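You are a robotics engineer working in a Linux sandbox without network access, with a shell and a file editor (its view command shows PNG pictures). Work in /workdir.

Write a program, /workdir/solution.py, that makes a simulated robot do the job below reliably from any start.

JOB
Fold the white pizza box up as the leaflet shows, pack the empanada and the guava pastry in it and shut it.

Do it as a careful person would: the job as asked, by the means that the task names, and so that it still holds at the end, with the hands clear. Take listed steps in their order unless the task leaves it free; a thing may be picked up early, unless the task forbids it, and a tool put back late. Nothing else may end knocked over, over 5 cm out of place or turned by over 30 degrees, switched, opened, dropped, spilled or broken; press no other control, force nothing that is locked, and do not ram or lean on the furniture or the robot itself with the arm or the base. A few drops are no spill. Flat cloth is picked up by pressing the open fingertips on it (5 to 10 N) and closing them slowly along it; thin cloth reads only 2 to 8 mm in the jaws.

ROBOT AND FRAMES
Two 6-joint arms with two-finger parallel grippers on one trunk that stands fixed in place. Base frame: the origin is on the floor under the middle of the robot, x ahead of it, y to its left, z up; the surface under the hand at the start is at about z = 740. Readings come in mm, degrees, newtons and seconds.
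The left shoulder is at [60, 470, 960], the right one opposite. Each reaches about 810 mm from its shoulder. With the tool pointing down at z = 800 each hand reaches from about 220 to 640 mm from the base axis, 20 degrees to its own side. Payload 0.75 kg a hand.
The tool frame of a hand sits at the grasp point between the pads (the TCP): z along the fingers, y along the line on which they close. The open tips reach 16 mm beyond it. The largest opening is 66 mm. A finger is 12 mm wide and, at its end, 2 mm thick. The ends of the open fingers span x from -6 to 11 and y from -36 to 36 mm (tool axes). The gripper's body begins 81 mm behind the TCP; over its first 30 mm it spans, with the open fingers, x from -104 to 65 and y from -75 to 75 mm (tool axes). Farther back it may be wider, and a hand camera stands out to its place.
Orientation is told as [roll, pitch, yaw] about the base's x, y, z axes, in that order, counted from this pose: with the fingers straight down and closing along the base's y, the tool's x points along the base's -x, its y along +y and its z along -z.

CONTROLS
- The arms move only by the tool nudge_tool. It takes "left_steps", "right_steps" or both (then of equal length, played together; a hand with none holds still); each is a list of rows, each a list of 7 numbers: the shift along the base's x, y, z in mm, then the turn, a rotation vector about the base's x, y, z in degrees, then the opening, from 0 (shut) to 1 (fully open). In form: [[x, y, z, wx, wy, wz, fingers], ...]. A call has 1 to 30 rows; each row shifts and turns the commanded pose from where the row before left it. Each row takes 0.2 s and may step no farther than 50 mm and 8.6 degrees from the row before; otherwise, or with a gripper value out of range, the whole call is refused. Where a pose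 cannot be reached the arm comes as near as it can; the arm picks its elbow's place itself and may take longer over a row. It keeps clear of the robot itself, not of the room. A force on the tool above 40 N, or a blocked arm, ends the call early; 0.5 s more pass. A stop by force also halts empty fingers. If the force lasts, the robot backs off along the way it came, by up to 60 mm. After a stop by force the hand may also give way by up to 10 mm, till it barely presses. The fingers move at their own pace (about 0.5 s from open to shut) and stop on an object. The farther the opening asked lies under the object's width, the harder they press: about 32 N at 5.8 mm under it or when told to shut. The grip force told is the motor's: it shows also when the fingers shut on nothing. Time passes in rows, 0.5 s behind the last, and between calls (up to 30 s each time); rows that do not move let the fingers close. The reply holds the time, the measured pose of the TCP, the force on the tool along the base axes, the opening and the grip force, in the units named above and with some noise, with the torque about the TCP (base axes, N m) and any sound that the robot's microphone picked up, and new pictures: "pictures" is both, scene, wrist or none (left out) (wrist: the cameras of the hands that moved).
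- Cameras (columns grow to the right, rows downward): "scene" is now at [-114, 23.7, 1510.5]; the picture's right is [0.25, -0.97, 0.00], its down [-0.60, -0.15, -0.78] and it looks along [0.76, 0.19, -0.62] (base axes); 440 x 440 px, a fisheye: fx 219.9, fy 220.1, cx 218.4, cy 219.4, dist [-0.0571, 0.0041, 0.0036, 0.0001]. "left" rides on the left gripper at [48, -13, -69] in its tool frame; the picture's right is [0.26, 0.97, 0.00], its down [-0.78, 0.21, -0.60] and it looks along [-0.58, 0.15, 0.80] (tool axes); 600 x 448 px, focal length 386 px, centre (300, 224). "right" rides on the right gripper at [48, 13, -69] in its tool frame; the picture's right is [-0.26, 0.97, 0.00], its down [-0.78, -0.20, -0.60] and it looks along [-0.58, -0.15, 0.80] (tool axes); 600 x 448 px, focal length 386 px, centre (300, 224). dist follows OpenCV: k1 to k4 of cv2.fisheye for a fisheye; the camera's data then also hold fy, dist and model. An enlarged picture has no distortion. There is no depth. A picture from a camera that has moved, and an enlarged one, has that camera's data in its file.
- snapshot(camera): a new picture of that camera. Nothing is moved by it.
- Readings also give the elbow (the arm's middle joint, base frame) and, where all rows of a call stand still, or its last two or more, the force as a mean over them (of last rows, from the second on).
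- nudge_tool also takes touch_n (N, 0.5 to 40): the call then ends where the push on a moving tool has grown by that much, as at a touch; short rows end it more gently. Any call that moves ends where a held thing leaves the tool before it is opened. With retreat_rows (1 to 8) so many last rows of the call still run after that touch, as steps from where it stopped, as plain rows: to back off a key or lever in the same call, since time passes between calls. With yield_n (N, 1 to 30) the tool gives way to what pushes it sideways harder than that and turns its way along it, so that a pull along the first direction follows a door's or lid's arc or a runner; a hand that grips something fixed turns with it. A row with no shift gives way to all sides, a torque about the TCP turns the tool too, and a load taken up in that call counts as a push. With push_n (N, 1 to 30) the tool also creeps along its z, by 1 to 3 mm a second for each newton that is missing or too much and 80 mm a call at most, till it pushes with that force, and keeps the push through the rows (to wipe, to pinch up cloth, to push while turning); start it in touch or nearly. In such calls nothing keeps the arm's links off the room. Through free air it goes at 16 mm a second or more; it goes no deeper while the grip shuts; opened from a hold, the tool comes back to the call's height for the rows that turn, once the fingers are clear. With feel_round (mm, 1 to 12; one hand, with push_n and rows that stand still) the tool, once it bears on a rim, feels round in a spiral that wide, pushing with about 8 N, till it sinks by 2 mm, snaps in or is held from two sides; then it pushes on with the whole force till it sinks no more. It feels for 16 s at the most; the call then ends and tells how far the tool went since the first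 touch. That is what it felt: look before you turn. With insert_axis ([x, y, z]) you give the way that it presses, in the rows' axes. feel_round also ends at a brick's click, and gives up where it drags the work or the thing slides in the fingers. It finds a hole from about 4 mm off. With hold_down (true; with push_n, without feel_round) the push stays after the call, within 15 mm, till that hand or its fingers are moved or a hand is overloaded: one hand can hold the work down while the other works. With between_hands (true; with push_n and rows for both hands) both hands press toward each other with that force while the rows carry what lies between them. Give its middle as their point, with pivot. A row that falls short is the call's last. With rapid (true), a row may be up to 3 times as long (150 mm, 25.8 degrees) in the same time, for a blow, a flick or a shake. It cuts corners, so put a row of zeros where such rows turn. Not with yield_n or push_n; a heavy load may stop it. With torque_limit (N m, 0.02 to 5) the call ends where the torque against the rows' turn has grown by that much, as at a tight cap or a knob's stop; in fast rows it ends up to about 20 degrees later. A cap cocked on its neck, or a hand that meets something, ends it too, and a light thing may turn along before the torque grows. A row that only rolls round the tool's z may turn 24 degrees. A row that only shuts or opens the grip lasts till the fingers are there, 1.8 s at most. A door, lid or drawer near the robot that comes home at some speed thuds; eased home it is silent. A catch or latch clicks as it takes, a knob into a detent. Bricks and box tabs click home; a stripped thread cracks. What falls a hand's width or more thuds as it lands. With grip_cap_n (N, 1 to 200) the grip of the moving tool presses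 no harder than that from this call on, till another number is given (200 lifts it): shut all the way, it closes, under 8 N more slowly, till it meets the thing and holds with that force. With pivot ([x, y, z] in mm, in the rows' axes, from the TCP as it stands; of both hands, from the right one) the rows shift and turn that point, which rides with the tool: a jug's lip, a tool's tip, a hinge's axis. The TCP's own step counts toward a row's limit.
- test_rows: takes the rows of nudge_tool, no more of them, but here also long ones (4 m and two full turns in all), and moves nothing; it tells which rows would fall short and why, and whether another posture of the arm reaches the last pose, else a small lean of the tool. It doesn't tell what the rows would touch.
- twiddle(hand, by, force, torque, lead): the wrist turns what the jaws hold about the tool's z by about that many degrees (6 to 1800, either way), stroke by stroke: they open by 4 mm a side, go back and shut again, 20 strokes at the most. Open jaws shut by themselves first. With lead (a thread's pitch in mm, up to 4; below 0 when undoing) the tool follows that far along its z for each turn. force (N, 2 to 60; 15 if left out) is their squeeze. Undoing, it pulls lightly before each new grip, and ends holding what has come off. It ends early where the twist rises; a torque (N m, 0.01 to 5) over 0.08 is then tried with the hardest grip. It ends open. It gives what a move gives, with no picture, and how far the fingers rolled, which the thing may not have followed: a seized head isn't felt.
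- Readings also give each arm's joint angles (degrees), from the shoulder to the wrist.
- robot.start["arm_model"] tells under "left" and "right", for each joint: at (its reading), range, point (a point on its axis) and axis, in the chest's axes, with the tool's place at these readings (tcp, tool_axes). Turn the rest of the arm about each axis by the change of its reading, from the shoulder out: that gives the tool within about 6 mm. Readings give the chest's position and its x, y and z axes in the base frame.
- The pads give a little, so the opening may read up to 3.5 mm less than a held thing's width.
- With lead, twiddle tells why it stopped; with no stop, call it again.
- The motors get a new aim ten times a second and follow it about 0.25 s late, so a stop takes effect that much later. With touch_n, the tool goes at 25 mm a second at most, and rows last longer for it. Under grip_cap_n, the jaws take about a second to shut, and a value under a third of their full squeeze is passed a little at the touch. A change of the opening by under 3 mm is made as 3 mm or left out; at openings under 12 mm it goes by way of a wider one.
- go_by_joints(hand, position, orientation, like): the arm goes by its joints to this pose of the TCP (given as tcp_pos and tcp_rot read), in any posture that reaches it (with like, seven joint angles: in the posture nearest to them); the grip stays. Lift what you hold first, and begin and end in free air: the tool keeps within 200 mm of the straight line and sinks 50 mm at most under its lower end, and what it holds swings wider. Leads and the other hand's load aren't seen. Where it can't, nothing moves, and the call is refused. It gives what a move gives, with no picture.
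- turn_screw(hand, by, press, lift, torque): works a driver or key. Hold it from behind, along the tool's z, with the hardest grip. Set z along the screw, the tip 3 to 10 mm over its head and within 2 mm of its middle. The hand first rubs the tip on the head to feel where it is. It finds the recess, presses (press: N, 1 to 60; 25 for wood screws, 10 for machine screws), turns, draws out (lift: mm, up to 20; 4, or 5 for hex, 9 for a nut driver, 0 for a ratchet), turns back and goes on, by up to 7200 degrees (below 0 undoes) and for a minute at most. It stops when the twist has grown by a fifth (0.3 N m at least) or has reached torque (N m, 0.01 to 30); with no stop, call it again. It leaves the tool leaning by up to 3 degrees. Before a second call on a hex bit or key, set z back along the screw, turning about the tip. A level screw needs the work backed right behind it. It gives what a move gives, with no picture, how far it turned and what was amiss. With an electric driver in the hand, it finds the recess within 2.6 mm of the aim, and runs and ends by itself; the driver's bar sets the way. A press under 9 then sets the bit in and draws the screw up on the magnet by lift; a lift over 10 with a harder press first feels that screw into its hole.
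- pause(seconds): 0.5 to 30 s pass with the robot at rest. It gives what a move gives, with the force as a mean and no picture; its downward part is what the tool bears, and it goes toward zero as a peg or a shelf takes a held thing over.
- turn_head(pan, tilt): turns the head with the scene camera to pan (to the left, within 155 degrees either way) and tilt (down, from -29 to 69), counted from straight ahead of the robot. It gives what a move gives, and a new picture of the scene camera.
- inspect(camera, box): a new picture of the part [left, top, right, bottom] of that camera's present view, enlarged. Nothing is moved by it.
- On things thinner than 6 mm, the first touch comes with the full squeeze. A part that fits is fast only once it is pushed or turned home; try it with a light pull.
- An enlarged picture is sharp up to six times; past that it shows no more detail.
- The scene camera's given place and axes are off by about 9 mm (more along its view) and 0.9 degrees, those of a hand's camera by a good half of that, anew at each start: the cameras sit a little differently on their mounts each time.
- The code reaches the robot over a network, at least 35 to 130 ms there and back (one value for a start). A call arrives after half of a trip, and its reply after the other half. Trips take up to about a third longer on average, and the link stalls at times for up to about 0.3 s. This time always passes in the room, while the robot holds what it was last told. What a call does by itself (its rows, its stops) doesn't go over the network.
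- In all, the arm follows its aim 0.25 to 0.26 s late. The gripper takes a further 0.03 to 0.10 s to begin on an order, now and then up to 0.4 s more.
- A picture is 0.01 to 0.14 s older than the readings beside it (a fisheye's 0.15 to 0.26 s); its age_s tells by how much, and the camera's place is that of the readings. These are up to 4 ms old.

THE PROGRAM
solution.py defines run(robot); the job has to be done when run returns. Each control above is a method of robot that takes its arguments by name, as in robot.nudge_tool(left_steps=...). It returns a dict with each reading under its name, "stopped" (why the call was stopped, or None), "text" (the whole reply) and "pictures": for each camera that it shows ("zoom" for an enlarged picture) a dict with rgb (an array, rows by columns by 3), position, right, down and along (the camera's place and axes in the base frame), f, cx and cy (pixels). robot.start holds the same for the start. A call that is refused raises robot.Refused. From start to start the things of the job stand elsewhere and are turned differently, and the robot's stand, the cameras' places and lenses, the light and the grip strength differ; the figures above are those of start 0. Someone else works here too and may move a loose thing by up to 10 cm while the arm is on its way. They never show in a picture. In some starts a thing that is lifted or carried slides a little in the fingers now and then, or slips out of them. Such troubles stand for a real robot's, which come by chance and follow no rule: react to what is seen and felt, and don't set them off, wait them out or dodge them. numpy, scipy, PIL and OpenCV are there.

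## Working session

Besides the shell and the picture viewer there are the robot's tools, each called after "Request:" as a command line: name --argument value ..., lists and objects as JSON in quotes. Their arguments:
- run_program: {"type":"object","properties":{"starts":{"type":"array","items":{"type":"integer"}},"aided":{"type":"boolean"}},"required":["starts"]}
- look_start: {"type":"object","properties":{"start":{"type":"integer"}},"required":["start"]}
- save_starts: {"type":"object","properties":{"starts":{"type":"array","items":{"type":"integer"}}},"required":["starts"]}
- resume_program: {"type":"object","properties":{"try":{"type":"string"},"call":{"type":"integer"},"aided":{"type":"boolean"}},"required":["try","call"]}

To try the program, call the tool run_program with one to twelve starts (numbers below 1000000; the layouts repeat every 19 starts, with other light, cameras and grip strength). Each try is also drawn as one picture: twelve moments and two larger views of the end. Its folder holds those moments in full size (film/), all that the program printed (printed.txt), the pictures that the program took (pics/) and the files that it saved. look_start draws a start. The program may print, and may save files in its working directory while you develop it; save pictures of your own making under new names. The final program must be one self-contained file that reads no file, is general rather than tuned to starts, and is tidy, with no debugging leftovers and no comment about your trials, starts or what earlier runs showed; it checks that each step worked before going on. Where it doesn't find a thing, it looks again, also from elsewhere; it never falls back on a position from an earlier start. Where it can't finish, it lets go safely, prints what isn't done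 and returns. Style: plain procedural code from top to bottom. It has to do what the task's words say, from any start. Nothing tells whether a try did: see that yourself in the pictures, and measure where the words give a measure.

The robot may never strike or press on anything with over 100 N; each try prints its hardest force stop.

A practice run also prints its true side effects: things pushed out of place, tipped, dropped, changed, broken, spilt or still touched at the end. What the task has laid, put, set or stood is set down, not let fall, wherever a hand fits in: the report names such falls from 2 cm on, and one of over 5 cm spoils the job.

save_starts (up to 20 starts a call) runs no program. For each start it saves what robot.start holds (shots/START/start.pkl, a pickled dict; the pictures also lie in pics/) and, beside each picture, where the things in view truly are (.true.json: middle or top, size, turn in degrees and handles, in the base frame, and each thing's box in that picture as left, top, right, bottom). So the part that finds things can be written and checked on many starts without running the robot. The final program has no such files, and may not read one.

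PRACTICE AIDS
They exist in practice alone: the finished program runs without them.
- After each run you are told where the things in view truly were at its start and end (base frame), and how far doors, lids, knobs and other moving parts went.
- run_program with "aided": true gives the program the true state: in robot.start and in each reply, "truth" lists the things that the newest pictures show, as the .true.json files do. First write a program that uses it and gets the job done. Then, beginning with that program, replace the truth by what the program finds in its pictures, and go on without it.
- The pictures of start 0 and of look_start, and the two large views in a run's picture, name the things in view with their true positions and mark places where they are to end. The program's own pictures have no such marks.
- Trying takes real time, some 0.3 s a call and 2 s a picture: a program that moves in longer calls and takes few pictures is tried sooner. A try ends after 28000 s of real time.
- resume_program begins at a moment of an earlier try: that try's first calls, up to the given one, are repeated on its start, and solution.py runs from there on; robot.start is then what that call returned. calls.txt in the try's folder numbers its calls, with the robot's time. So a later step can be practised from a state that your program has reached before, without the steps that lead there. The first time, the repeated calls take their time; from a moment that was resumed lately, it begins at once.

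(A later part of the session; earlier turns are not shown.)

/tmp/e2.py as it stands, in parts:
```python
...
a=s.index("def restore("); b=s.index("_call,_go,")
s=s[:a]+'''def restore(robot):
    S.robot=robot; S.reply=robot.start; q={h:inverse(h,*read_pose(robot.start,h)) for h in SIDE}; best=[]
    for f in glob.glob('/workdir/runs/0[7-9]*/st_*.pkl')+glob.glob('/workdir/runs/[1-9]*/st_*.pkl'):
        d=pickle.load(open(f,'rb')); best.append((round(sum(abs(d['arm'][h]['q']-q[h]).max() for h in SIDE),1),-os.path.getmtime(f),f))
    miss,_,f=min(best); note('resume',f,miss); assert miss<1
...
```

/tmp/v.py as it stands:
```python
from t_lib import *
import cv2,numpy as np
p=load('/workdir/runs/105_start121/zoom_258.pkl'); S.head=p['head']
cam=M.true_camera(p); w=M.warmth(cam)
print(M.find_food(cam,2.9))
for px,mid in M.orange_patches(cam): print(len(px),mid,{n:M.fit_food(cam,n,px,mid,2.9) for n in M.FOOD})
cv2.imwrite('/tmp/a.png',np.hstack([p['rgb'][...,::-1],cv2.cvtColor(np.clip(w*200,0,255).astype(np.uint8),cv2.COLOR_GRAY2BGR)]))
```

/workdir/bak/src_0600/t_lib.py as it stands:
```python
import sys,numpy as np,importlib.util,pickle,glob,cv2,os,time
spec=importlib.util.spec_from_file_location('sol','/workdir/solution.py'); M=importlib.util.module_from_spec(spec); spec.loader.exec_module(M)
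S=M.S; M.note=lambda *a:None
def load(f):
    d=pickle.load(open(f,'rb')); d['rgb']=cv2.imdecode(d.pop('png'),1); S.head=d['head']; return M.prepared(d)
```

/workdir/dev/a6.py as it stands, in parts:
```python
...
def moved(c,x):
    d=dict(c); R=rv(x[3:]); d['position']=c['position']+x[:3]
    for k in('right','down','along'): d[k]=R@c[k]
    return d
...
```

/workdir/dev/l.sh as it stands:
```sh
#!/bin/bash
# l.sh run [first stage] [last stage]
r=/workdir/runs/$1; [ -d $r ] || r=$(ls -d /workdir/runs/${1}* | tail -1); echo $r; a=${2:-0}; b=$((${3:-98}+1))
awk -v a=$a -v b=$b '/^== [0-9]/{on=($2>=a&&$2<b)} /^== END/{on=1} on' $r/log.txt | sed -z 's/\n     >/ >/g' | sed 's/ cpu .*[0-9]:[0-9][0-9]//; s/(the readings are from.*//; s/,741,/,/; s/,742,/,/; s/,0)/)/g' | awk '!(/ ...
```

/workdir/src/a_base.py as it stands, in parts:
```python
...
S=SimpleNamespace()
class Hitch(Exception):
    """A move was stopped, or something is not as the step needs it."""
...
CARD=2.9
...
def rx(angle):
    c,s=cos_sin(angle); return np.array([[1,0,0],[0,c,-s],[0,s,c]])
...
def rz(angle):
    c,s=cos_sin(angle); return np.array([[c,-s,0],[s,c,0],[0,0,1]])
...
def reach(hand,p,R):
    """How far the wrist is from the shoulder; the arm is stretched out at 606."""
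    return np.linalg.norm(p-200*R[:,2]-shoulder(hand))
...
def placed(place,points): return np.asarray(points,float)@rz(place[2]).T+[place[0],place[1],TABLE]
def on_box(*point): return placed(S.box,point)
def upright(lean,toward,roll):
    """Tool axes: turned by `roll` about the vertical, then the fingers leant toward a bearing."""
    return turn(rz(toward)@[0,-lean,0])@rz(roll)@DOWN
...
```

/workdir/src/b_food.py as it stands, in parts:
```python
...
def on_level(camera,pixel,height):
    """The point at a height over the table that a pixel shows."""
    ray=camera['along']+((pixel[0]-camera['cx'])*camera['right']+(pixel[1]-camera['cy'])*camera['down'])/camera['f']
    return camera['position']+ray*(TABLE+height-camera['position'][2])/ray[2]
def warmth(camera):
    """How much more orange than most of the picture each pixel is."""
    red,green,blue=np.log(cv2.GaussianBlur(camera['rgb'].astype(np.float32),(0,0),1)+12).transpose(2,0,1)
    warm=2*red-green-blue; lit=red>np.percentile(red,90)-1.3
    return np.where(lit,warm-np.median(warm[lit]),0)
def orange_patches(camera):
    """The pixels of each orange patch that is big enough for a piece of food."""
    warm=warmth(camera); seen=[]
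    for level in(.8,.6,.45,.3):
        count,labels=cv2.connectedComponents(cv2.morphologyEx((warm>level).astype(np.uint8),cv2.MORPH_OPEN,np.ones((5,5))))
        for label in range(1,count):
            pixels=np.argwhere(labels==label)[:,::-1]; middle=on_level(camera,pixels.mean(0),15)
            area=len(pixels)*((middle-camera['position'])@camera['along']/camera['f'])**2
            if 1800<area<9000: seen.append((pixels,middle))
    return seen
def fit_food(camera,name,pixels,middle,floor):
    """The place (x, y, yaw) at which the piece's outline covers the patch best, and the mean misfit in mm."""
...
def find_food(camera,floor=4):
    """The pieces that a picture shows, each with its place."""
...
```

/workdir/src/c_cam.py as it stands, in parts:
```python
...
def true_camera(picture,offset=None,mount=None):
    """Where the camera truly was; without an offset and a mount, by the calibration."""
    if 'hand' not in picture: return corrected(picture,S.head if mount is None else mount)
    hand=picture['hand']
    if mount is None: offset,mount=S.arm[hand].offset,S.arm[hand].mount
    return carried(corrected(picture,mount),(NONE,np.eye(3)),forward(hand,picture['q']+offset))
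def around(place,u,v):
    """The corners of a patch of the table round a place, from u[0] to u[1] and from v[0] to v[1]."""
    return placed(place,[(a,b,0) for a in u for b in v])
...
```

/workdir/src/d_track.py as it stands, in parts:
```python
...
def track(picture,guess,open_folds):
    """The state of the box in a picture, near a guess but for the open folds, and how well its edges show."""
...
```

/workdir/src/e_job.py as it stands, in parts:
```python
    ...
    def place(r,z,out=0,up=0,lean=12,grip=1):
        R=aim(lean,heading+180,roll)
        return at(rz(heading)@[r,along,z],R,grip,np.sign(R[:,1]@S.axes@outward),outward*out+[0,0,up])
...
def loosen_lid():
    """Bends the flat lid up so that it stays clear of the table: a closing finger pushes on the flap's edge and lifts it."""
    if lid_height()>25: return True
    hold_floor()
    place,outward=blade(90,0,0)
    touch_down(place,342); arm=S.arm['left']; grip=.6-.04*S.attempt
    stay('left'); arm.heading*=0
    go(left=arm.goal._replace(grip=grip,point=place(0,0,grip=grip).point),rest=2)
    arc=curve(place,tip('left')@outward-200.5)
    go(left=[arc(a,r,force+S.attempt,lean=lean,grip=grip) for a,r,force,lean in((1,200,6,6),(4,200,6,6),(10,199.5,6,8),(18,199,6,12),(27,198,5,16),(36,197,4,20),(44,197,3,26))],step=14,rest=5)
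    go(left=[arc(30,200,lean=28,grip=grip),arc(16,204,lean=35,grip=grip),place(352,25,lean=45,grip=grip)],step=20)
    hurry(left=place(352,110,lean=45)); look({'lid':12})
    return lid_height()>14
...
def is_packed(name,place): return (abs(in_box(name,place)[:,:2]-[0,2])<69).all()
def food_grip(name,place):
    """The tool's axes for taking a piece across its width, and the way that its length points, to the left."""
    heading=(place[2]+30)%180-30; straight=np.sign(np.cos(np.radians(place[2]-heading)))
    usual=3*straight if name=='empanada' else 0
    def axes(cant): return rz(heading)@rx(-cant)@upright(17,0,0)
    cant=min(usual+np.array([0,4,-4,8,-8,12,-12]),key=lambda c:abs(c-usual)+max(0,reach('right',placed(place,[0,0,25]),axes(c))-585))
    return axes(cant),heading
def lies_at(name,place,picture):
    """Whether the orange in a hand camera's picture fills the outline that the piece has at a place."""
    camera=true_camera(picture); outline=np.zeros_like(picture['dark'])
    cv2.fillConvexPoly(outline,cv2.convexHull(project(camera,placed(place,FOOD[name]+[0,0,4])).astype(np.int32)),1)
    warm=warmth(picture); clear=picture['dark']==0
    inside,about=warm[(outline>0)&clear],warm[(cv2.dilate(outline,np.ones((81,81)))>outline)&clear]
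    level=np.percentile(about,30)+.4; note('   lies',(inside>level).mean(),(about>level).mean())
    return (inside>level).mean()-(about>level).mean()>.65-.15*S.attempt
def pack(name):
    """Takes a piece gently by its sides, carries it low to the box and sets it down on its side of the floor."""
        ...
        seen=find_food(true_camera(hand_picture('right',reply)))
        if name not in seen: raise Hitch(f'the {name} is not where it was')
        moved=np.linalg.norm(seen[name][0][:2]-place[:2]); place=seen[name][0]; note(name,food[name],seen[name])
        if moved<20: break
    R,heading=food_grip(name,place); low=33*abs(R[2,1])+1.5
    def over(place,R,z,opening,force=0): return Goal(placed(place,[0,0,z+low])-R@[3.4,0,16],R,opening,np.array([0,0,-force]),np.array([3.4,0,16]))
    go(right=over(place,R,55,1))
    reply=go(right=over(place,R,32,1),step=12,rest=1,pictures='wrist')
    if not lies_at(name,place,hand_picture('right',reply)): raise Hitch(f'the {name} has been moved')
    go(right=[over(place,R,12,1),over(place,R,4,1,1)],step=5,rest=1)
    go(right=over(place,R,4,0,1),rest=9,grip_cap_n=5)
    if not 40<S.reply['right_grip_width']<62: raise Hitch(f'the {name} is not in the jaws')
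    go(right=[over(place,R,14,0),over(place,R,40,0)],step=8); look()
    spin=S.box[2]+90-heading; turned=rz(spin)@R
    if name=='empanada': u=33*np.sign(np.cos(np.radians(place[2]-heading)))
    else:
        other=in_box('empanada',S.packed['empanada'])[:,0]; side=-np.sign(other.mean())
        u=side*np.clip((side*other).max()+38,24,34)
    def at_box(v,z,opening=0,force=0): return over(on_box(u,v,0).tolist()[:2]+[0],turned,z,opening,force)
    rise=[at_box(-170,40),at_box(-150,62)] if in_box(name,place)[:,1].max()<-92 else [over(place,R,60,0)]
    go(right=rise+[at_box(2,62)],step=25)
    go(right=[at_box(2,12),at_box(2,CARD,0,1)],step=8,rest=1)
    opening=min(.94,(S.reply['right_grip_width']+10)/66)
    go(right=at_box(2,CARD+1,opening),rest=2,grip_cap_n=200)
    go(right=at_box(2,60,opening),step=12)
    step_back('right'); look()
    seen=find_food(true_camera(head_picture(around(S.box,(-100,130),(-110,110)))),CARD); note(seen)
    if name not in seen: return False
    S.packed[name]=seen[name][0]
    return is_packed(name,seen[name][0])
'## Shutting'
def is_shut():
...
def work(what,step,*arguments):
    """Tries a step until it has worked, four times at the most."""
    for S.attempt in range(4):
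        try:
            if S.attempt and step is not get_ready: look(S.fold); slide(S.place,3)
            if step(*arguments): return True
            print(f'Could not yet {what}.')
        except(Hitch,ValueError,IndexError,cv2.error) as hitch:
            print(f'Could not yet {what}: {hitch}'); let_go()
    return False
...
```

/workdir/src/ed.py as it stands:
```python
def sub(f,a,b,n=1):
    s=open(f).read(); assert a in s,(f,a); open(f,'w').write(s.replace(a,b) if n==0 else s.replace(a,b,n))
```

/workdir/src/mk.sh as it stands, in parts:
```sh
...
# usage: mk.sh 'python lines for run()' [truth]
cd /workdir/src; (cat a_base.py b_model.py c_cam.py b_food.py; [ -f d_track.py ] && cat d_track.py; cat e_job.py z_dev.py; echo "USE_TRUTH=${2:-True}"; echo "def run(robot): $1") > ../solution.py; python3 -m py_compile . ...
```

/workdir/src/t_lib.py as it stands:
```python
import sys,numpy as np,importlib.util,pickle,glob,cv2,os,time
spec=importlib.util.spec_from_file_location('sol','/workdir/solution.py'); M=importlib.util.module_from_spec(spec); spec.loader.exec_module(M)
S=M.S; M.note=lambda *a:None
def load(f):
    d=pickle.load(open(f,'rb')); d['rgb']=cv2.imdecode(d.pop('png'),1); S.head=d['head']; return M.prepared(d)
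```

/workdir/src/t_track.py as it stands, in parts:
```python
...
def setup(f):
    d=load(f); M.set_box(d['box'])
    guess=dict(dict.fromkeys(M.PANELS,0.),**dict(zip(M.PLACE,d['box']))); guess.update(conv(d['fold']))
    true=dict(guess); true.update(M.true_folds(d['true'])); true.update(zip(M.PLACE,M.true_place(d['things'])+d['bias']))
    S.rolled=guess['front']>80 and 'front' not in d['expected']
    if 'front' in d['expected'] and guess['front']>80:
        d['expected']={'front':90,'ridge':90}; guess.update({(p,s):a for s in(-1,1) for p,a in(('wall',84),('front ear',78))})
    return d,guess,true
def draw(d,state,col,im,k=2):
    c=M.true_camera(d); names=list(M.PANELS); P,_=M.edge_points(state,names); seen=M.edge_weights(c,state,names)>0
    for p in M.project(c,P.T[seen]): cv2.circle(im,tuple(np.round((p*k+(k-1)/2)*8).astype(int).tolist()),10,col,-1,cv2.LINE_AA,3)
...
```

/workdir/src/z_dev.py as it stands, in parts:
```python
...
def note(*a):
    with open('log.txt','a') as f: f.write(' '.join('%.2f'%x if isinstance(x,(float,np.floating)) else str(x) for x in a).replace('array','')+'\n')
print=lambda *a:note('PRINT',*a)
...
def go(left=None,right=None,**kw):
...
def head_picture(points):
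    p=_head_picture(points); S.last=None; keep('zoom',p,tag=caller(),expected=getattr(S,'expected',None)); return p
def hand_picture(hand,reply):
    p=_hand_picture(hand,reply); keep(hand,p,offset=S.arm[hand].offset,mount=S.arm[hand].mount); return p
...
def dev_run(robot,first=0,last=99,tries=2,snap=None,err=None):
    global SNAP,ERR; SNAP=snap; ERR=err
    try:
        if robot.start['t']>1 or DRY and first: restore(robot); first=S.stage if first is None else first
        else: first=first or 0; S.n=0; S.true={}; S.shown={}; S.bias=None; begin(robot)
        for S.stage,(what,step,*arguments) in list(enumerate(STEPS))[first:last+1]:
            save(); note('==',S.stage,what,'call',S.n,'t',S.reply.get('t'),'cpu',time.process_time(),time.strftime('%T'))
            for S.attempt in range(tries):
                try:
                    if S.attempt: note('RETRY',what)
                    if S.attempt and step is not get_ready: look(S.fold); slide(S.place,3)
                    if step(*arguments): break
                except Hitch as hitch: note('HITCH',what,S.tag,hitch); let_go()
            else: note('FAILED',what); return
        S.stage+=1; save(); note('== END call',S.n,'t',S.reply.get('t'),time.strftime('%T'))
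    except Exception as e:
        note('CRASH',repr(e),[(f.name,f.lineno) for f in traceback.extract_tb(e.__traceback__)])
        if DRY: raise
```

View /tmp/a.png

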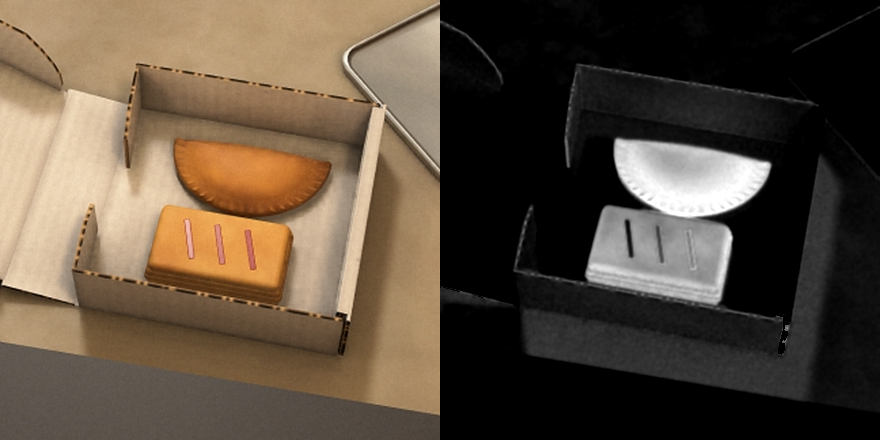

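```bash
cd /workdir/src; cat ed.py; cat > /tmp/x.py <<'E'
from ed import sub
sub('b_food.py','''def orange_patches(camera):
    """The pixels of each orange patch that is big enough for a piece of food."""
    warm=warmth(camera); seen=[]
    for level in(.8,.6,.45,.3):
        count,labels=cv2.connectedComponents(cv2.morphologyEx((warm>level).astype(np.uint8),cv2.MORPH_OPEN,np.ones((5,5))))
        for label in range(1,count):
            pixels=np.argwhere(labels==label)[:,::-1]; middle=on_level(camera,pixels.mean(0),15)
            area=len(pixels)*((middle-camera['position'])@camera['along']/camera['f'])**2
            if 1800<area<9000: seen.append((pixels,middle))
    return seen
''','''def parts(mask):
    """The connected parts of a mask; one that has a neck, as where two pieces touch, is also cut in two there."""
    count,labels=cv2.connectedComponents(mask)
    for part in(labels==label for label in range(1,count)):
        if part.sum()<100: continue
        yield part
        depth=cv2.distanceTransform(part.astype(np.uint8),cv2.DIST_L2,5)
        _,nearest=cv2.distanceTransformWithLabels((depth<.72*depth.max()).astype(np.uint8),cv2.DIST_L2,5)
        if nearest.max()==2: yield from(part&(nearest==1),part&(nearest==2))
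def orange_patches(camera):
    """The pixels of each orange patch that is as big as a piece of food or two, and its middle."""
    warm=warmth(camera); seen=[]
    for level in(.8,.6,.45,.3):
        for part in parts(cv2.morphologyEx((warm>level).astype(np.uint8),cv2.MORPH_OPEN,np.ones((5,5)))):
            pixels=np.argwhere(part)[:,::-1]; middle=on_level(camera,pixels.mean(0),15)
            area=len(pixels)*((middle-camera['position'])@camera['along']/camera['f'])**2
            if 1800<area<12000: seen.append((pixels,middle))
    return seen
''')
sub('e_job.py','''    """The tool's axes for taking a piece across its width, and the way that its length points, to the left."""
    heading=(place[2]+30)%180-30; straight=np.sign(np.cos(np.radians(place[2]-heading)))
    usual=3*straight if name=='empanada' else 0
    def axes(cant): return rz(heading)@rx(-cant)@upright(17,0,0)
    cant=min(usual+np.array([0,4,-4,8,-8,12,-12]),key=lambda c:abs(c-usual)+max(0,reach('right',placed(place,[0,0,25]),axes(c))-585))
    return axes(cant),heading
def lies_at(name,place,picture):
    """Whether the orange in a hand camera's picture fills the outline that the piece has at a place."""
''','''    """The tool's axes for taking a piece across its width, and the way that its length points, to the left.

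    The fingertips stay level as far as the arm's reach allows, since only the lowest part of the sides is steep.
    """
    heading=(place[2]+30)%180-30
    def axes(cant): return rz(heading)@rx(-cant)@upright(17,0,0)
    cant=min(range(-12,13),key=lambda c:abs(c)+max(0,reach('right',placed(place,[0,0,21]),axes(c))-586))
    return axes(cant),heading
def orange_at(name,place,picture):
    """How much of the outline that a piece has at a place is orange in a picture, and how much of what is round it."""
''')
sub('e_job.py','''    return (inside>level).mean()-(about>level).mean()>.65-.15*S.attempt
''','''    return (inside>level).mean(),(about>level).mean()
''')
sub('e_job.py','''    if not lies_at(name,place,hand_picture('right',reply)): raise Hitch(f'the {name} has been moved')
    go(right=[over(place,R,12,1),over(place,R,4,1,1)],step=5,rest=1)
    go(right=over(place,R,4,0,1),rest=9,grip_cap_n=5)
''','''    inside,about=orange_at(name,place,hand_picture('right',reply))
    if inside-about<.65-.07*S.attempt: raise Hitch(f'the {name} has been moved')
    go(right=over(place,R,12,1),step=7)
    for level in(2,-1,-3):
        if go(right=over(place,R,level,1,3),step=5,rest=1)['right_wrist_force'][2]>6.5: break
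    go(right=over(place,R,level,0,2),rest=9,grip_cap_n=5)
''')
sub('e_job.py','''    seen=find_food(true_camera(head_picture(around(S.box,(-100,130),(-110,110)))),CARD); note(seen)
    if name not in seen: return False
    S.packed[name]=seen[name][0]
    return is_packed(name,seen[name][0])
''','''    picture=head_picture(around(S.box,(-100,130),(-110,110))); seen=find_food(true_camera(picture),CARD); note(seen)
    S.packed[name]=seen[name][0] if name in seen else np.r_[on_box(u,2,0)[:2],place[2]+spin]
    return is_packed(name,S.packed[name]) and orange_at(name,S.packed[name],picture)[0]>.7
''')
sub('e_job.py','''    """Tries a step until it has worked, four times at the most."""
    for S.attempt in range(4):''','''    """Tries a step until it has worked: four times at the most, or seven with the food, which may slip or be moved."""
    for S.attempt in range(7 if step is pack else 4):''')
sub('e_job.py','''    """Bends the flat lid up so that it stays clear of the table: a closing finger pushes on the flap's edge and lifts it."""''','''    """Bends the flat lid up so that it stays clear of the table: a closing finger pushes on the flap's edge."""''')
sub('e_job.py','def food_grip(name,place):','def food_grip(place):')
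s=open('e_job.py').read().replace('food_grip(name,place)','food_grip(place)'); open('e_job.py','w').write(s)
sub('z_dev.py','for S.attempt in range(tries):','for S.attempt in range(tries+3*(step is pack)):')
E
PYTHONPATH=.:$PYTHONPATH python3 /tmp/x.py; ./mk.sh "dev_run(robot,None,19,4)" False; PYTHONPATH=.:$PYTHONPATH python3 /tmp/v.py; grep -n "S.packed" *.py | grep -v "^t_"; cd ..; dev/l.sh 105_start128 2 2
```

```text
def sub(f,a,b,n=1):
    s=open(f).read(); assert a in s,(f,a); open(f,'w').write(s.replace(a,b) if n==0 else s.replace(a,b,n))
{'empanada': (array([360.5,  80.1,  89. ]), 1.7724603800368888), 'pastry': (array([297.9,  86.3, 270.8]), 0.7127147060712504)}
8519 [359.2  78.6 755. ] {'pastry': (array([369.3,  77.6, 258.1]), 5.140478597786697), 'empanada': (array([360.5,  80.1,  89. ]), 1.7724603800368888)}
18891 [324.9  82.1 755. ] {'pastry': (array([304.9,  86.3,  88.2]), 17.30045090792607), 'empanada': (array([301.4,  76.4, 107. ]), 17.577982086030218)}
10395 [352.3  84.1 755. ] {'pastry': (array([347.8,  89.6, 122.1]), 9.590206170996664), 'empanada': (array([354.5,  94.6, 302.7]), 8.280022789126988)}
8496 [292.6  79.8 755. ] {'pastry': (array([299. ,  86.1, 270. ]), 3.644208021482843), 'empanada': (array([287.7,  75.9, 116.3]), 4.786400435846359)}
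19576 [324.7  82.3 755. ] {'pastry': (array([304.1,  86.4,  89.4]), 17.727181521625557), 'empanada': (array([300.9,  76.2, 107. ]), 17.96868031799691)}
10682 [352.4  84.1 755. ] {'pastry': (array([348.1,  89.3, 122. ]), 9.773459213718331), 'empanada': (array([354.3,  94.6, 302.3]), 8.5573148566671)}
8894 [292.7  80.1 755. ] {'pastry': (array([298.7,  85.9, 270. ]), 3.346913446147606), 'empanada': (array([287.6,  75.9, 116.4]), 4.614752139623516)}
20466 [323.6  82.5 755. ] {'pastry': (array([303.1,  87.5,  96.2]), 18.432597890495483), 'empanada': (array([297.6,  80.3,  98.6]), 18.688015306338787)}
9148 [359.7  79.1 755. ] {'pastry': (array([360.6,  87.7,  99.5]), 4.559584183388335), 'empanada': (array([358.2,  80.6,  91.4]), 3.8575524297943855)}
11318 [295.7  85.1 755. ] {'pastry': (array([297.9,  86.3, 270.8]), 0.7127147060712504), 'empanada': (array([288.1,  87.4,  89.4]), 4.776250634678578)}
a_base.py:88:    S.head=np.zeros(6); S.fold=dict.fromkeys(PANELS,0.); S.packed={}; S.found_x=0; S.view=None; S.calibrated=S.rolled=False
e_job.py:35:        R=upright(25,90+yaw,yaw-90*rolled); rows=(-112,-160) if flat else (-14,-29) if rolled and not S.packed else []
e_job.py:345:    hold_front() if S.packed else hold_floor()
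e_job.py:358:    if S.packed: leave_front()
e_job.py:398:        S.packed[name]=place; return True
e_job.py:422:        other=in_box('empanada',S.packed['empanada'])[:,0]; side=-np.sign(other.mean())
e_job.py:433:    S.packed[name]=seen[name][0] if name in seen else np.r_[on_box(u,2,0)[:2],place[2]+spin]
e_job.py:434:    return is_packed(name,S.packed[name]) and orange_at(name,S.packed[name],picture)[0]>.7
/workdir/runs/105_start128
== 2 fold the near side wall call 46 t 95.00
48 slide:9 l -1,114,4 e -1,-1,1 F -0,0,16 w0/22
48 slide:9 r 0,-113,3 e 0,-1,0 F -1,-5,17 w0/21
49 drag:9 l -3,113,4 e -2,-1,0 F -13,5,13 w0/22
49 drag:9 r -3,-110,4 e -3,3,1 F -14,-10,12 w0/22 > box=(415,156,-2)
50 drag:12 l 5,113,4 e -2,-3,1 F -14,4,12 w0/22
50 drag:12 r 5,-110,4 e -4,5,0 F -14,-9,11 w0/22 > box=(422,156,-2)
51 drag:13 l 1,113,4 e 2,-1,1 F 12,-8,1 w0/22
51 drag:13 r 2,-112,4 e 2,1,0 F 13,14,0 w0/22 > box=(420,155,-2)
52 slide:11 l -90,339,184 e -0,-2,2 F 9,-2,-1 w0/22
52 slide:11 r -100,-523,154 e -0,2,0 F 7,3,-2 w0/22
   look slide:11 err [-2.4 -1.7  0.3] LBE=8(1)
54 pin:4 r 6,-47,5 e 1,1,2 F 1,-0,28 w0/22
55 pin:5 r 6,-47,5 e 1,1,2 F -1,-2,26 w0/22
   look look_again:2 err [-1.7 -1.1 -0. ] LBE=7(1)
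57 touch_down:2 l -138,11,21 e -0,-1,1 F 3,-2,4 w66/0
58 touch_down:5 l -139,13,-3 e -1,1,-3 F 1,-1,4 w66/0
59 touch_down:5 l -139,14,-4 e -1,2,-2 F -1,1,8 w66/0
60 scoop:4 l -125,12,-1 e -2,0,2 F -23,11,10 w66/1
60 scoop:4 r 5,-49,4 e 1,1,2 F 7,-2,26 w0/22 > LS=2
61 scoop:6 l -117,15,18 e -2,3,-1 F -17,6,-6 w66/0 > LS=26 box=(424,156,-3)
62 scoop:8 l -135,10,-4 e 0,-2,-0 F 0,-1,4 w66/0 > LS=8
63 scoop:10 l -117,12,-3 e 1,-0,1 F -12,7,8 w66/1
64 fold_wall:8 l -100,11,27 e 1,-1,1 F -5,-0,-9 w66/0 > LS=52
65 fold_wall:13 l -47,8,20 e -6,-4,2 F -21,13,20 w34/4
65 fold_wall:13 r 8,-50,4 e 4,-0,2 F 4,2,24 w0/22 > LS=146 LBE=-25 LFE=-25 > LS=154 LBE=-58 LFE=-58 box=(426,155,-4)
67 fold_wall:15 l -112,10,71 e -0,-2,1 F 6,-8,-4 w33/0 > LS=91 LBE=-29 LFE=-29
68 fold_wall:16 l -57,283,178 e -1,-2,2 F 0,-0,-8 w33/0
68 fold_wall:16 r -84,-526,155 e -1,3,1 F 9,4,-2 w0/21 > box=(421,149,-4)
   seen [420.9 149.1  -3.7] LS=60 LBE=-20 RS=79
   look fold_wall:16 err [-1.7 -1.9  0.3] LS=60(91) LBE=-20(-29)
RETRY fold the near side wall
   seen [421.3 149.4  -3.6] BW=5 LID=-4 LS=60 LBE=-30 RS=81
   look dev_run:10 err [-1.3 -1.5  0.4] LS=60(91)
72 slide:9 l -1,116,4 e -1,1,1 F 1,1,16 w0/22
72 slide:9 r -0,-112,3 e -0,-0,1 F 1,0,17 w0/22
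73 drag:9 l -1,117,4 e -0,1,-0 F 10,-9,2 w0/22
73 drag:9 r -3,-111,4 e -2,2,0 F -14,-13,13 w0/21 > box=(425,156,-2)
74 drag:12 l -3,120,4 e 0,-0,-0 F 10,-9,-1 w0/22
74 drag:12 r 3,-107,3 e -4,4,0 F -14,-11,12 w0/22 > box=(427,159,0)
75 drag:13 l -3,120,4 e -2,4,-0 F -10,11,15 w0/22
75 drag:13 r 1,-110,4 e 2,2,0 F 13,14,1 w0/22
76 slide:11 l -89,340,183 e 0,-1,1 F 9,-2,-1 w0/22
76 slide:11 r -99,-523,155 e 1,2,1 F 9,3,-2 w0/22 > box=(426,157,0)
   look slide:11 err [-2.5 -2.   0.3] LS=60(91)
78 pin:4 r 5,-46,5 e 0,2,2 F 0,-3,27 w0/22 > box=(427,159,0)
   look look_again:2 err [-1.2 -1.7  0.4] LS=59(91) LFE=3(-29)
80 fold_wall:11 l -119,11,21 e -1,-1,0 F -4,6,2 w66/0
81 fold_wall:13 l -51,11,21 e 1,-1,-0 F -9,4,9 w33/1
81 fold_wall:13 r 4,-48,5 e 1,2,2 F -2,-2,28 w0/22 > LS=147 LBE=-34 LFE=-35 > LS=149 LBE=-41 LFE=-41
83 fold_wall:15 l -113,11,70 e -1,-1,0 F 5,-6,-5 w33/0 > LS=91 LBE=-29 LFE=-29
84 fold_wall:16 l -56,282,178 e 0,-3,2 F 1,0,-6 w33/0
84 fold_wall:16 r -104,-527,155 e -0,2,1 F 9,3,-3 w0/22 > box=(423,152,-1)
   seen [422.5 154.1  -0.5] BW=4 LID=-4 LS=95 LBE=-30 LFE=85 RS=79
   look fold_wall:16 err [-1.7 -0.1 -0.1]
== END call 338 t 752.20 07:05:11
```

```bash
cd /workdir/src; cat b_model.py d_track.py; cat t_track.py
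```

```text
'## The blank and how it folds'
def mirrored(half): return half+[(-u,v) for u,v in half[::-1]]
OUTLINE=mirrored([(61,334.5),(72.5,296),(77.5,295.5),(77.5,288),(116.5,273),(116.5,183),(110,170),(101,156.5),(91,146),(85,141.5),(77.5,140),(77.5,134),(81,134),(81,84),(84.5,84),(84.5,138),(117,138),(127.3,118),(127.3,83.5),(129,83.5),(129,-83),(127.3,-83),(127,-123),(116.5,-142),(84.5,-142),(84.5,-83),(82,-83),(82,-134.5),(78.5,-134.5),(75.5,-186),(61.5,-186),(60,-189),(29,-189),(27.5,-186)])
SLOTS=[[(26.5,-77),(26.5,-81.5),(63,-81.5),(63,-77)],[(-63,-77),(-63,-81.5),(-26.5,-81.5),(-26.5,-77)]]
'# For each panel: what it hangs on, a point of that crease, the way from the crease to its edge, and its corners.'
PANELS={'floor':(None,None,None,mirrored([(81.5,86.3),(81.5,-86.3)])),
 'front':('floor',(0,-86.3),(0,-1),mirrored([(82,-86.3),(82,-134.5)])),
 'ridge':('front',(0,-134.5),(0,-1),mirrored([(78.5,-134.5),(78.5,-141)])),
 'inner':('ridge',(0,-141),(0,-1),mirrored([(78.5,-141),(75.5,-186)])),
 'back':('floor',(0,86.3),(0,1),mirrored([(81,86.3),(81,134)])),
 'lid':('back',(0,134),(0,1),mirrored([(77.5,134),(77.5,296)])),
 'flap':('lid',(0,296),(0,1),mirrored([(72.5,296),(61,334.5)]))}
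NEAR,FAR=-1,1
for side in(NEAR,FAR):
    for part,parent,crease,out,corners in(('wall','floor',(81.5,0),(1,0),[(81.5,83.5),(129,83.5),(129,-83.5),(81.5,-83.5)]),
      ('back ear',('wall',side),(0,83.5),(0,1),[(84.5,83.5),(84.5,138),(117,138),(127.3,118),(127.3,83.5)]),
      ('front ear',('wall',side),(0,-83.5),(0,-1),[(84.5,-83.5),(84.5,-142),(116.5,-142),(127,-123),(127.3,-83.5)]),
      ('wing','lid',(77.5,0),(1,0),[(77.5,140),(85,141.5),(91,146),(101,156.5),(110,170),(116.5,183),(116.5,273),(77.5,288)])):
        PANELS[part,side]=(parent,*(np.multiply(points,[side,1]) for points in(crease,out,corners)))
def panel_pose(name,state):
    """The turn and the shift that take a panel from the flat blank to where it is in a state, or in many states.

    A state has the floor's x, y and yaw and the angle of each fold; the ridge's two creases bend alike.
    """
    parent,crease,out,_=PANELS[name]
    if parent is None:
        return turn(np.multiply.outer(state['yaw'],[0,0,1])),np.stack(np.broadcast_arrays(state['x'],state['y'],TABLE),-1)[...,None]
    A,shift=panel_pose(parent,state); pivot=np.c_[[*crease,CARD/2]]
    R=turn(np.multiply.outer(state['ridge' if name=='inner' else name],[out[1],-out[0],0]))
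    return A@R,A@(pivot-R@pivot)+shift
def lid_height():
    """How high the flap's edge is over the table."""
    return np.sin(np.radians(np.cumsum([S.fold[name] for name in('back','lid','flap')])))@[47.7,162,38.5]
def hangs_on(name,folds): return name is not None and (name in folds or hangs_on(PANELS[name][0],folds))
'## Following the box through its folds'
PLACE=('x','y','yaw')
'# The folds that are looked for together; the first five groups are locked once the front wall is rolled in.'
FOLD_GROUPS=[['front','ridge']]+[[(part,side)] for part in('wall','front ear','back ear') for side in(NEAR,FAR)]+[['back','lid'],[('wing',NEAR)],[('wing',FAR)],['flap']]
'# The contrast at which an edge counts half, and the scores from which a fit is beyond doubt or will do.'
FAINT_EDGE=.055
SURE_FIT,FAIR_FIT=.13,.1
def panel_edges(name):
    """Points on a panel's edges, their directions, and their weights: a cut edge shows better than a crease."""
    corners=np.array(PANELS[name][3],float); rows=[]
    for a,b in zip(corners,np.roll(corners,-1,0)):
        length=np.linalg.norm(b-a)
        for point in np.linspace(a,b,2*round(length/8)+1)[1::2]:
            cut=cv2.pointPolygonTest(np.float32(OUTLINE),point,True)<2
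            rows.append([*point,CARD/2,*(b-a)/length,0,1 if cut else .25])
    rows=np.transpose(rows)
    return rows[:3],rows[3:6],rows[6]
EDGES={name:panel_edges(name) for name in PANELS}
def edge_maps(picture):
    """For twelve directions: how well each pixel speaks for an edge that runs that way, from blunt to sharp."""
    shade=np.log(picture['rgb'][...,2].astype(np.float32)+20); rows,columns=np.mgrid[-8:9,-8:9]; energy=[]
    for c,s in np.transpose(cos_sin(np.arange(0,180,15))):
        across,along=rows*c-columns*s,rows*s+columns*c; bell=np.exp(-across**2/2-(along/3)**2/2)
        filters=across*bell,(across**2-np.average(across**2,weights=bell))*bell
        energy.append(np.hypot(*(cv2.filter2D(shade,-1,f*2/abs(f).sum()) for f in filters)))
    energy=np.array(energy); peak=cv2.dilate(energy.max(0),np.ones((3,3)))
    sharp=energy**2/(energy**2+FAINT_EDGE**2)*(energy/(peak+1e-6))**3
    clear=np.pad(cv2.dilate(picture['dark'],np.ones((3,3)))[4:-4,4:-4]==0,4)
    def blunted(size): return np.array([cv2.GaussianBlur(cv2.dilate(layer,np.ones((size,size))),(0,0),size/3.5) for layer in sharp])
    return (blunted(7)-.5)*clear,(blunted(3)-.48)*clear,(sharp-.3)*clear
def joined(parts):
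    """Joins the columns that belong to several panels, of which some come in many states."""
    states=np.broadcast_shapes(*(part.shape[:-2] for part in parts))
    return np.concatenate([np.broadcast_to(part,states+part.shape[-2:]) for part in parts],-1)
def edge_points(state,names):
    """The points on the edges of these panels and their directions, in the base frame, as columns."""
    poses={name:panel_pose(name,state) for name in names}
    return joined([R@EDGES[name][0]+shift for name,(R,shift) in poses.items()]),joined([R@EDGES[name][1] for name,(R,_) in poses.items()])
def edge_weights(camera,state,names):
    """What each of those points counts: nothing if a panel hides it, and little if its own is seen edge-on."""
    points,_=edge_points(state,names); seen=points[...,2:,:]>TABLE-3; weights={}
    for name,(*_,corners) in PANELS.items():
        R,shift=panel_pose(name,state); back=np.swapaxes(R,-1,-2)
        start,eye=(back@(p-shift)-np.c_[[0,0,CARD/2]] for p in(points,camera['position'][:,None]))
        height,above=start[...,2:,:],eye[...,2:,:]; hit=start+(eye-start)*height/(height-above)
        normals=(np.roll(corners,-1,0)-corners)@[[0,1],[-1,0]]
        sides=normals@hit[...,:2,:]>(normals*corners).sum(1)[:,None]
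        seen=seen&((height*np.sign(above)>-2)|(np.ptp(1*sides,axis=-2,keepdims=True)>0))
        weights[name]=EDGES[name][2]*np.minimum(1,.35+abs(above)/300)
    return (joined([weights[name] for name in names])*seen)[...,0,:]
def edge_pixels(camera,state,names):
    """Where a camera sees those points, and the way that their edges run there."""
    points,along=(np.swapaxes(x,-1,-2) for x in edge_points(state,names)); pixels=project(camera,points)
    return pixels,project(camera,points+along)-pixels
def votes_at(maps,pixels,ways):
    """What the edge maps say at some pixels for edges that run these ways."""
    column,row=np.moveaxis(np.clip(np.round(pixels).astype(int),0,np.array(maps.shape[:0:-1])-1),-1,0)
    return maps[np.round(bearing(ways[...,0],ways[...,1])/15).astype(int)%12,row,column]
def support(camera,maps,state,trials,guess):
    """How well the edges that move with some trial values show at each, less a little for straying from a guess."""
    names=[name for name in PANELS if 'x' in trials or hangs_on(name,trials)]
    pixels,ways=edge_pixels(camera,state|trials,names); votes=votes_at(maps,pixels,ways)
    weights=edge_weights(camera,state if 'x' in trials else state|trials,names)*(votes!=0)*np.minimum(1,np.linalg.norm(ways,axis=-1)*1000/camera['f'])
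    stray=sum(np.log1p(((values-guess[key])/(3 if key=='yaw' else 10))**2) for key,values in trials.items())
    return (votes*weights).sum(-1)-.7*stray,weights.sum(-1)
def search(camera,maps,state,guess,choices):
    """Sets some values of a state to those of all their choices that fit best."""
    trials=dict(zip(choices,(grid.ravel() for grid in np.meshgrid(*choices.values()))))
    best=support(camera,maps,state,trials,guess)[0].argmax()
    state.update({key:values[best] for key,values in trials.items()})
def polish(camera,maps,state,guess,spreads):
    """Moves all values of a state at once so that each edge comes to lie on the nearest one in the picture."""
    nudges=.1*np.eye(len(spreads)+1); steps=np.arange(-6,6.1,.5); stiffness=np.array(list(spreads.values()))**-2.
    for width in(3,3,2,2,1.5,1.5,1):
        pixels,ways=edge_pixels(camera,state|{key:state[key]+nudge for key,nudge in zip(spreads,nudges)},PANELS)
        across=ways[-1]@[[0,1],[-1,0]]/np.linalg.norm(ways[-1],axis=1)[:,None]
        slopes=((pixels[:-1]-pixels[-1])*across).sum(-1)/.1
        pulls=np.maximum(0,votes_at(maps,pixels[-1,:,None]+across[:,None]*steps[:,None],ways[-1,:,None]))*np.exp(-.5*(steps/width)**2)
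        misses=pulls**3@steps/((pulls**3).sum(1)+1e-9); weighted=slopes*edge_weights(camera,state,PANELS)*pulls.max(1)
        change=np.linalg.solve(weighted@slopes.T+np.diag(stiffness),weighted@misses+stiffness*[guess[key]-state[key] for key in spreads])
        state.update({key:state[key]+step for key,step in zip(spreads,change)})
def track(picture,guess,open_folds):
    """The state of the box in a picture, near a guess but for the open folds, and how well its edges show."""
    camera=true_camera(picture); coarse,blunt,sharp=edge_maps(picture); fits=[]
    groups=FOLD_GROUPS[5*S.rolled:]
    spreads={key:12 if key in open_folds else 3 for group in groups for key in group}|dict.fromkeys(PLACE,50)
    def near(state,step,count): return {key:state[key]+np.arange(-count,count+1)*step/(3.5 if key=='yaw' else 1) for key in PLACE}
    for moved in(False,True):
        state=dict(guess)
        if moved:
            search(camera,coarse,state,guess,near(state,6,6)); search(camera,blunt,state,guess,near(state,2,3))
        for group in groups:
            choices={key:np.r_[guess[key],0:105:3*len(group)] for key in group if key in open_folds}
            if choices: search(camera,blunt,state,guess,choices)
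        polish(camera,sharp,state,guess,spreads)
        fits.append((*support(camera,sharp,state,{key:state[key] for key in spreads},guess),state))
    score,count,state=max(fits,key=lambda fit:fit[0])
    return state,score/max(count,80)
def box_picture(margin,*states):
    """A picture of the head camera that takes in the box in some states."""
    points=np.hstack([edge_points(state,PANELS)[0] for state in states]+[around(S.box,(-110,110),(-150,150)).T]).T
    return head_picture(np.vstack([points+[x,y,0] for x in(-margin,margin) for y in(-margin,margin)]))
def look(expected={}):
    """Notes where the box is and how it is folded; a step may have left the expected folds at any angle."""
    if not S.calibrated: return find_blank()
    before=S.fold|dict(zip(PLACE,S.box)); guess=before|expected
    state,score=track(box_picture(25,before,guess),guess,expected)
    for view in[S.home]+VIEWS[1:]:
        if score>=(SURE_FIT if view==S.home else FAIR_FIT): break
        turn_head(view); picture=box_picture(120,guess)
        starts=[guess|dict(zip(PLACE,S.box+(x,y,yaw))) for x in(-72,0,72) for y in(-72,0,72) for yaw in(-20,0,20)]
        found,_=max((track(picture,start,S.fold) for start in starts),key=lambda fit:fit[1])
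        turn_head(S.home)
        state,score=max((state,score),track(box_picture(25,found),found,S.fold),key=lambda fit:fit[1])
    note('   score',score)
    if score<FAIR_FIT: raise Hitch('the box is not to be seen')
    set_box([state.pop(key) for key in PLACE]); S.fold=state

from t_lib import *
import multiprocessing as mp
cv2.setNumThreads(1)
def cases(pat='../runs/0[78]*/zoom_*.pkl'):
    out=[]; prev={}
    for f in sorted(glob.glob(pat)):
        d=pickle.load(open(f,'rb'))
        if d['tag'].startswith('look') and d['bias'] is not None and M.true_place(d['things']) is not None: out.append(f)
    return out
def conv(t): return M.true_folds(t) if 'inner' in t else t
def setup(f):
    d=load(f); M.set_box(d['box'])
    guess=dict(dict.fromkeys(M.PANELS,0.),**dict(zip(M.PLACE,d['box']))); guess.update(conv(d['fold']))
    true=dict(guess); true.update(M.true_folds(d['true'])); true.update(zip(M.PLACE,M.true_place(d['things'])+d['bias']))
    S.rolled=guess['front']>80 and 'front' not in d['expected']
    if 'front' in d['expected'] and guess['front']>80:
        d['expected']={'front':90,'ridge':90}; guess.update({(p,s):a for s in(-1,1) for p,a in(('wall',84),('front ear',78))})
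    return d,guess,true
def draw(d,state,col,im,k=2):
    c=M.true_camera(d); names=list(M.PANELS); P,_=M.edge_points(state,names); seen=M.edge_weights(c,state,names)>0
    for p in M.project(c,P.T[seen]): cv2.circle(im,tuple(np.round((p*k+(k-1)/2)*8).astype(int).tolist()),10,col,-1,cv2.LINE_AA,3)
def one(f):
    d,guess,true=setup(f); t=time.process_time()
    if os.environ.get('OFF'):
        rng=np.random.default_rng(len(f)+int(f[-7:-4])); a=rng.integers(8)*45; r=rng.uniform(45,100); guess['x']+=r*np.cos(np.radians(a)); guess['y']+=r*np.sin(np.radians(a))
    if MODE=='true': guess=dict(true)
    state,score=M.track(d,guess,{k:0 for g in M.FOLD_GROUPS for k in g} if MODE=='all' else {k:0 for k in d['expected'] if k!='inner'})
    shown=[k for k in M.SHORT if k!='inner' and 'white pizza box '+M.SHORT[k][1] in d['things']]
    return f,state,true,score,shown,time.process_time()-t
MODE=os.environ.get('MODE','')
if __name__=='__main__':
    for a in sys.argv[1:]:
        if '=' in a: exec(a,vars(M))
    M.EDGES={name:M.panel_edges(name) for name in M.PANELS}
    fs=cases(os.environ.get('PAT','../runs/0[78]*/zoom_*.pkl'))[::int(os.environ.get('EVERY',1))]
    with mp.Pool(2) as p: res=p.map(one,fs,4)
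    pickle.dump(res,open('/tmp/track.pkl','wb'))
    E=np.array([[s[k]-t[k] for k in M.PLACE] for _,s,t,*_ in res]); print(len(res),'time',np.mean([r[-1] for r in res]).round(2),'median',np.median(E,0).round(2).tolist(),'p90',np.percentile(abs(E),90,0).round(2).tolist(),'max',abs(E).max(0).round(2).tolist(),'min score',np.sort([r[3] for r in res])[:6].round(2).tolist())
    print(*[f"{M.SHORT[k][0]}:{np.median(e):.1f}/{np.percentile(np.abs(e),90):.1f}" for k in M.SHORT if k!='inner' and (e:=[s[k]-t[k] for _,s,t,_,sh,_ in res if k in sh and t[k]>3])])
    n=0
    if os.environ.get('OFF'): print('false',np.sort([r[3] for r,e in zip(res,E) if abs(e).max()>6])[::-1][:15].round(2).tolist()); sys.exit()
    for (f,s,t,score,shown,_),e in zip(res,E):
        bad=[f'{M.SHORT[k][0]}={s[k]:.0f}({t[k]:.0f})' for k in shown if abs(s[k]-t[k])>8]
        if bad or (abs(e)>[3.5,3.5,1.2]).any():
            n+=1
            if n<=int(os.environ.get('N',25)): print(f[8:-4].replace('start','').replace('/zoom',''),e,'%.2f'%score,*bad)
    print('bad',n)
```

```bash
cd /workdir/src; cat > /tmp/v.py <<'E'
from t_track import *
ims=[]
for f in ['../runs/105_start128/zoom_069.pkl','../runs/105_start128/zoom_085.pkl']:
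    d,guess,true=setup(f); print(d['expected'],{k:round(v) for k,v in guess.items() if abs(v)>2})
    state,score=M.track(d,guess,d['expected']); print(score,{k:round(v) for k,v in state.items() if abs(v)>2})
    im=cv2.resize(d['rgb'][...,::-1],None,fx=2,fy=2,interpolation=cv2.INTER_CUBIC); draw(d,state,(0,0,255),im); draw(d,true,(0,255,0),im); ims.append(im[:, 300:])
cv2.imwrite('/tmp/a.png',np.hstack(ims))
E
PYTHONPATH=.:$PYTHONPATH python3 /tmp/v.py
```

```text
{('wall', -1): 84, ('front ear', -1): -8, ('back ear', -1): -8} {'back': 3, 'lid': -3, ('wall', -1): 3, ('back ear', -1): 7, ('front ear', -1): 4, ('wall', 1): 79, ('back ear', 1): 2, 'x': 420, 'y': 157}
0.19926615332529726 {'back': 4, 'lid': -3, 'flap': -2, ('wall', -1): 60, ('back ear', -1): 8, ('front ear', -1): 3, ('wall', 1): 79, ('back ear', 1): 3, 'x': 421, 'y': 149, 'yaw': -4}
{('wall', -1): 84, ('front ear', -1): 2.642837077566786, ('back ear', -1): -33.33699768353453} {'back': 5, 'lid': -4, 'flap': -2, ('wall', -1): 59, ('back ear', -1): -33, ('front ear', -1): 3, ('wing', -1): 2, ('wall', 1): 79, ('wing', 1): -2, 'x': 427, 'y': 160}
0.19459217963796033 {'back': 4, 'lid': -4, 'flap': -2, ('wall', -1): 94, ('back ear', -1): -29, ('front ear', -1): 85, ('wall', 1): 79, ('wing', 1): -2, 'x': 423, 'y': 154}
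```

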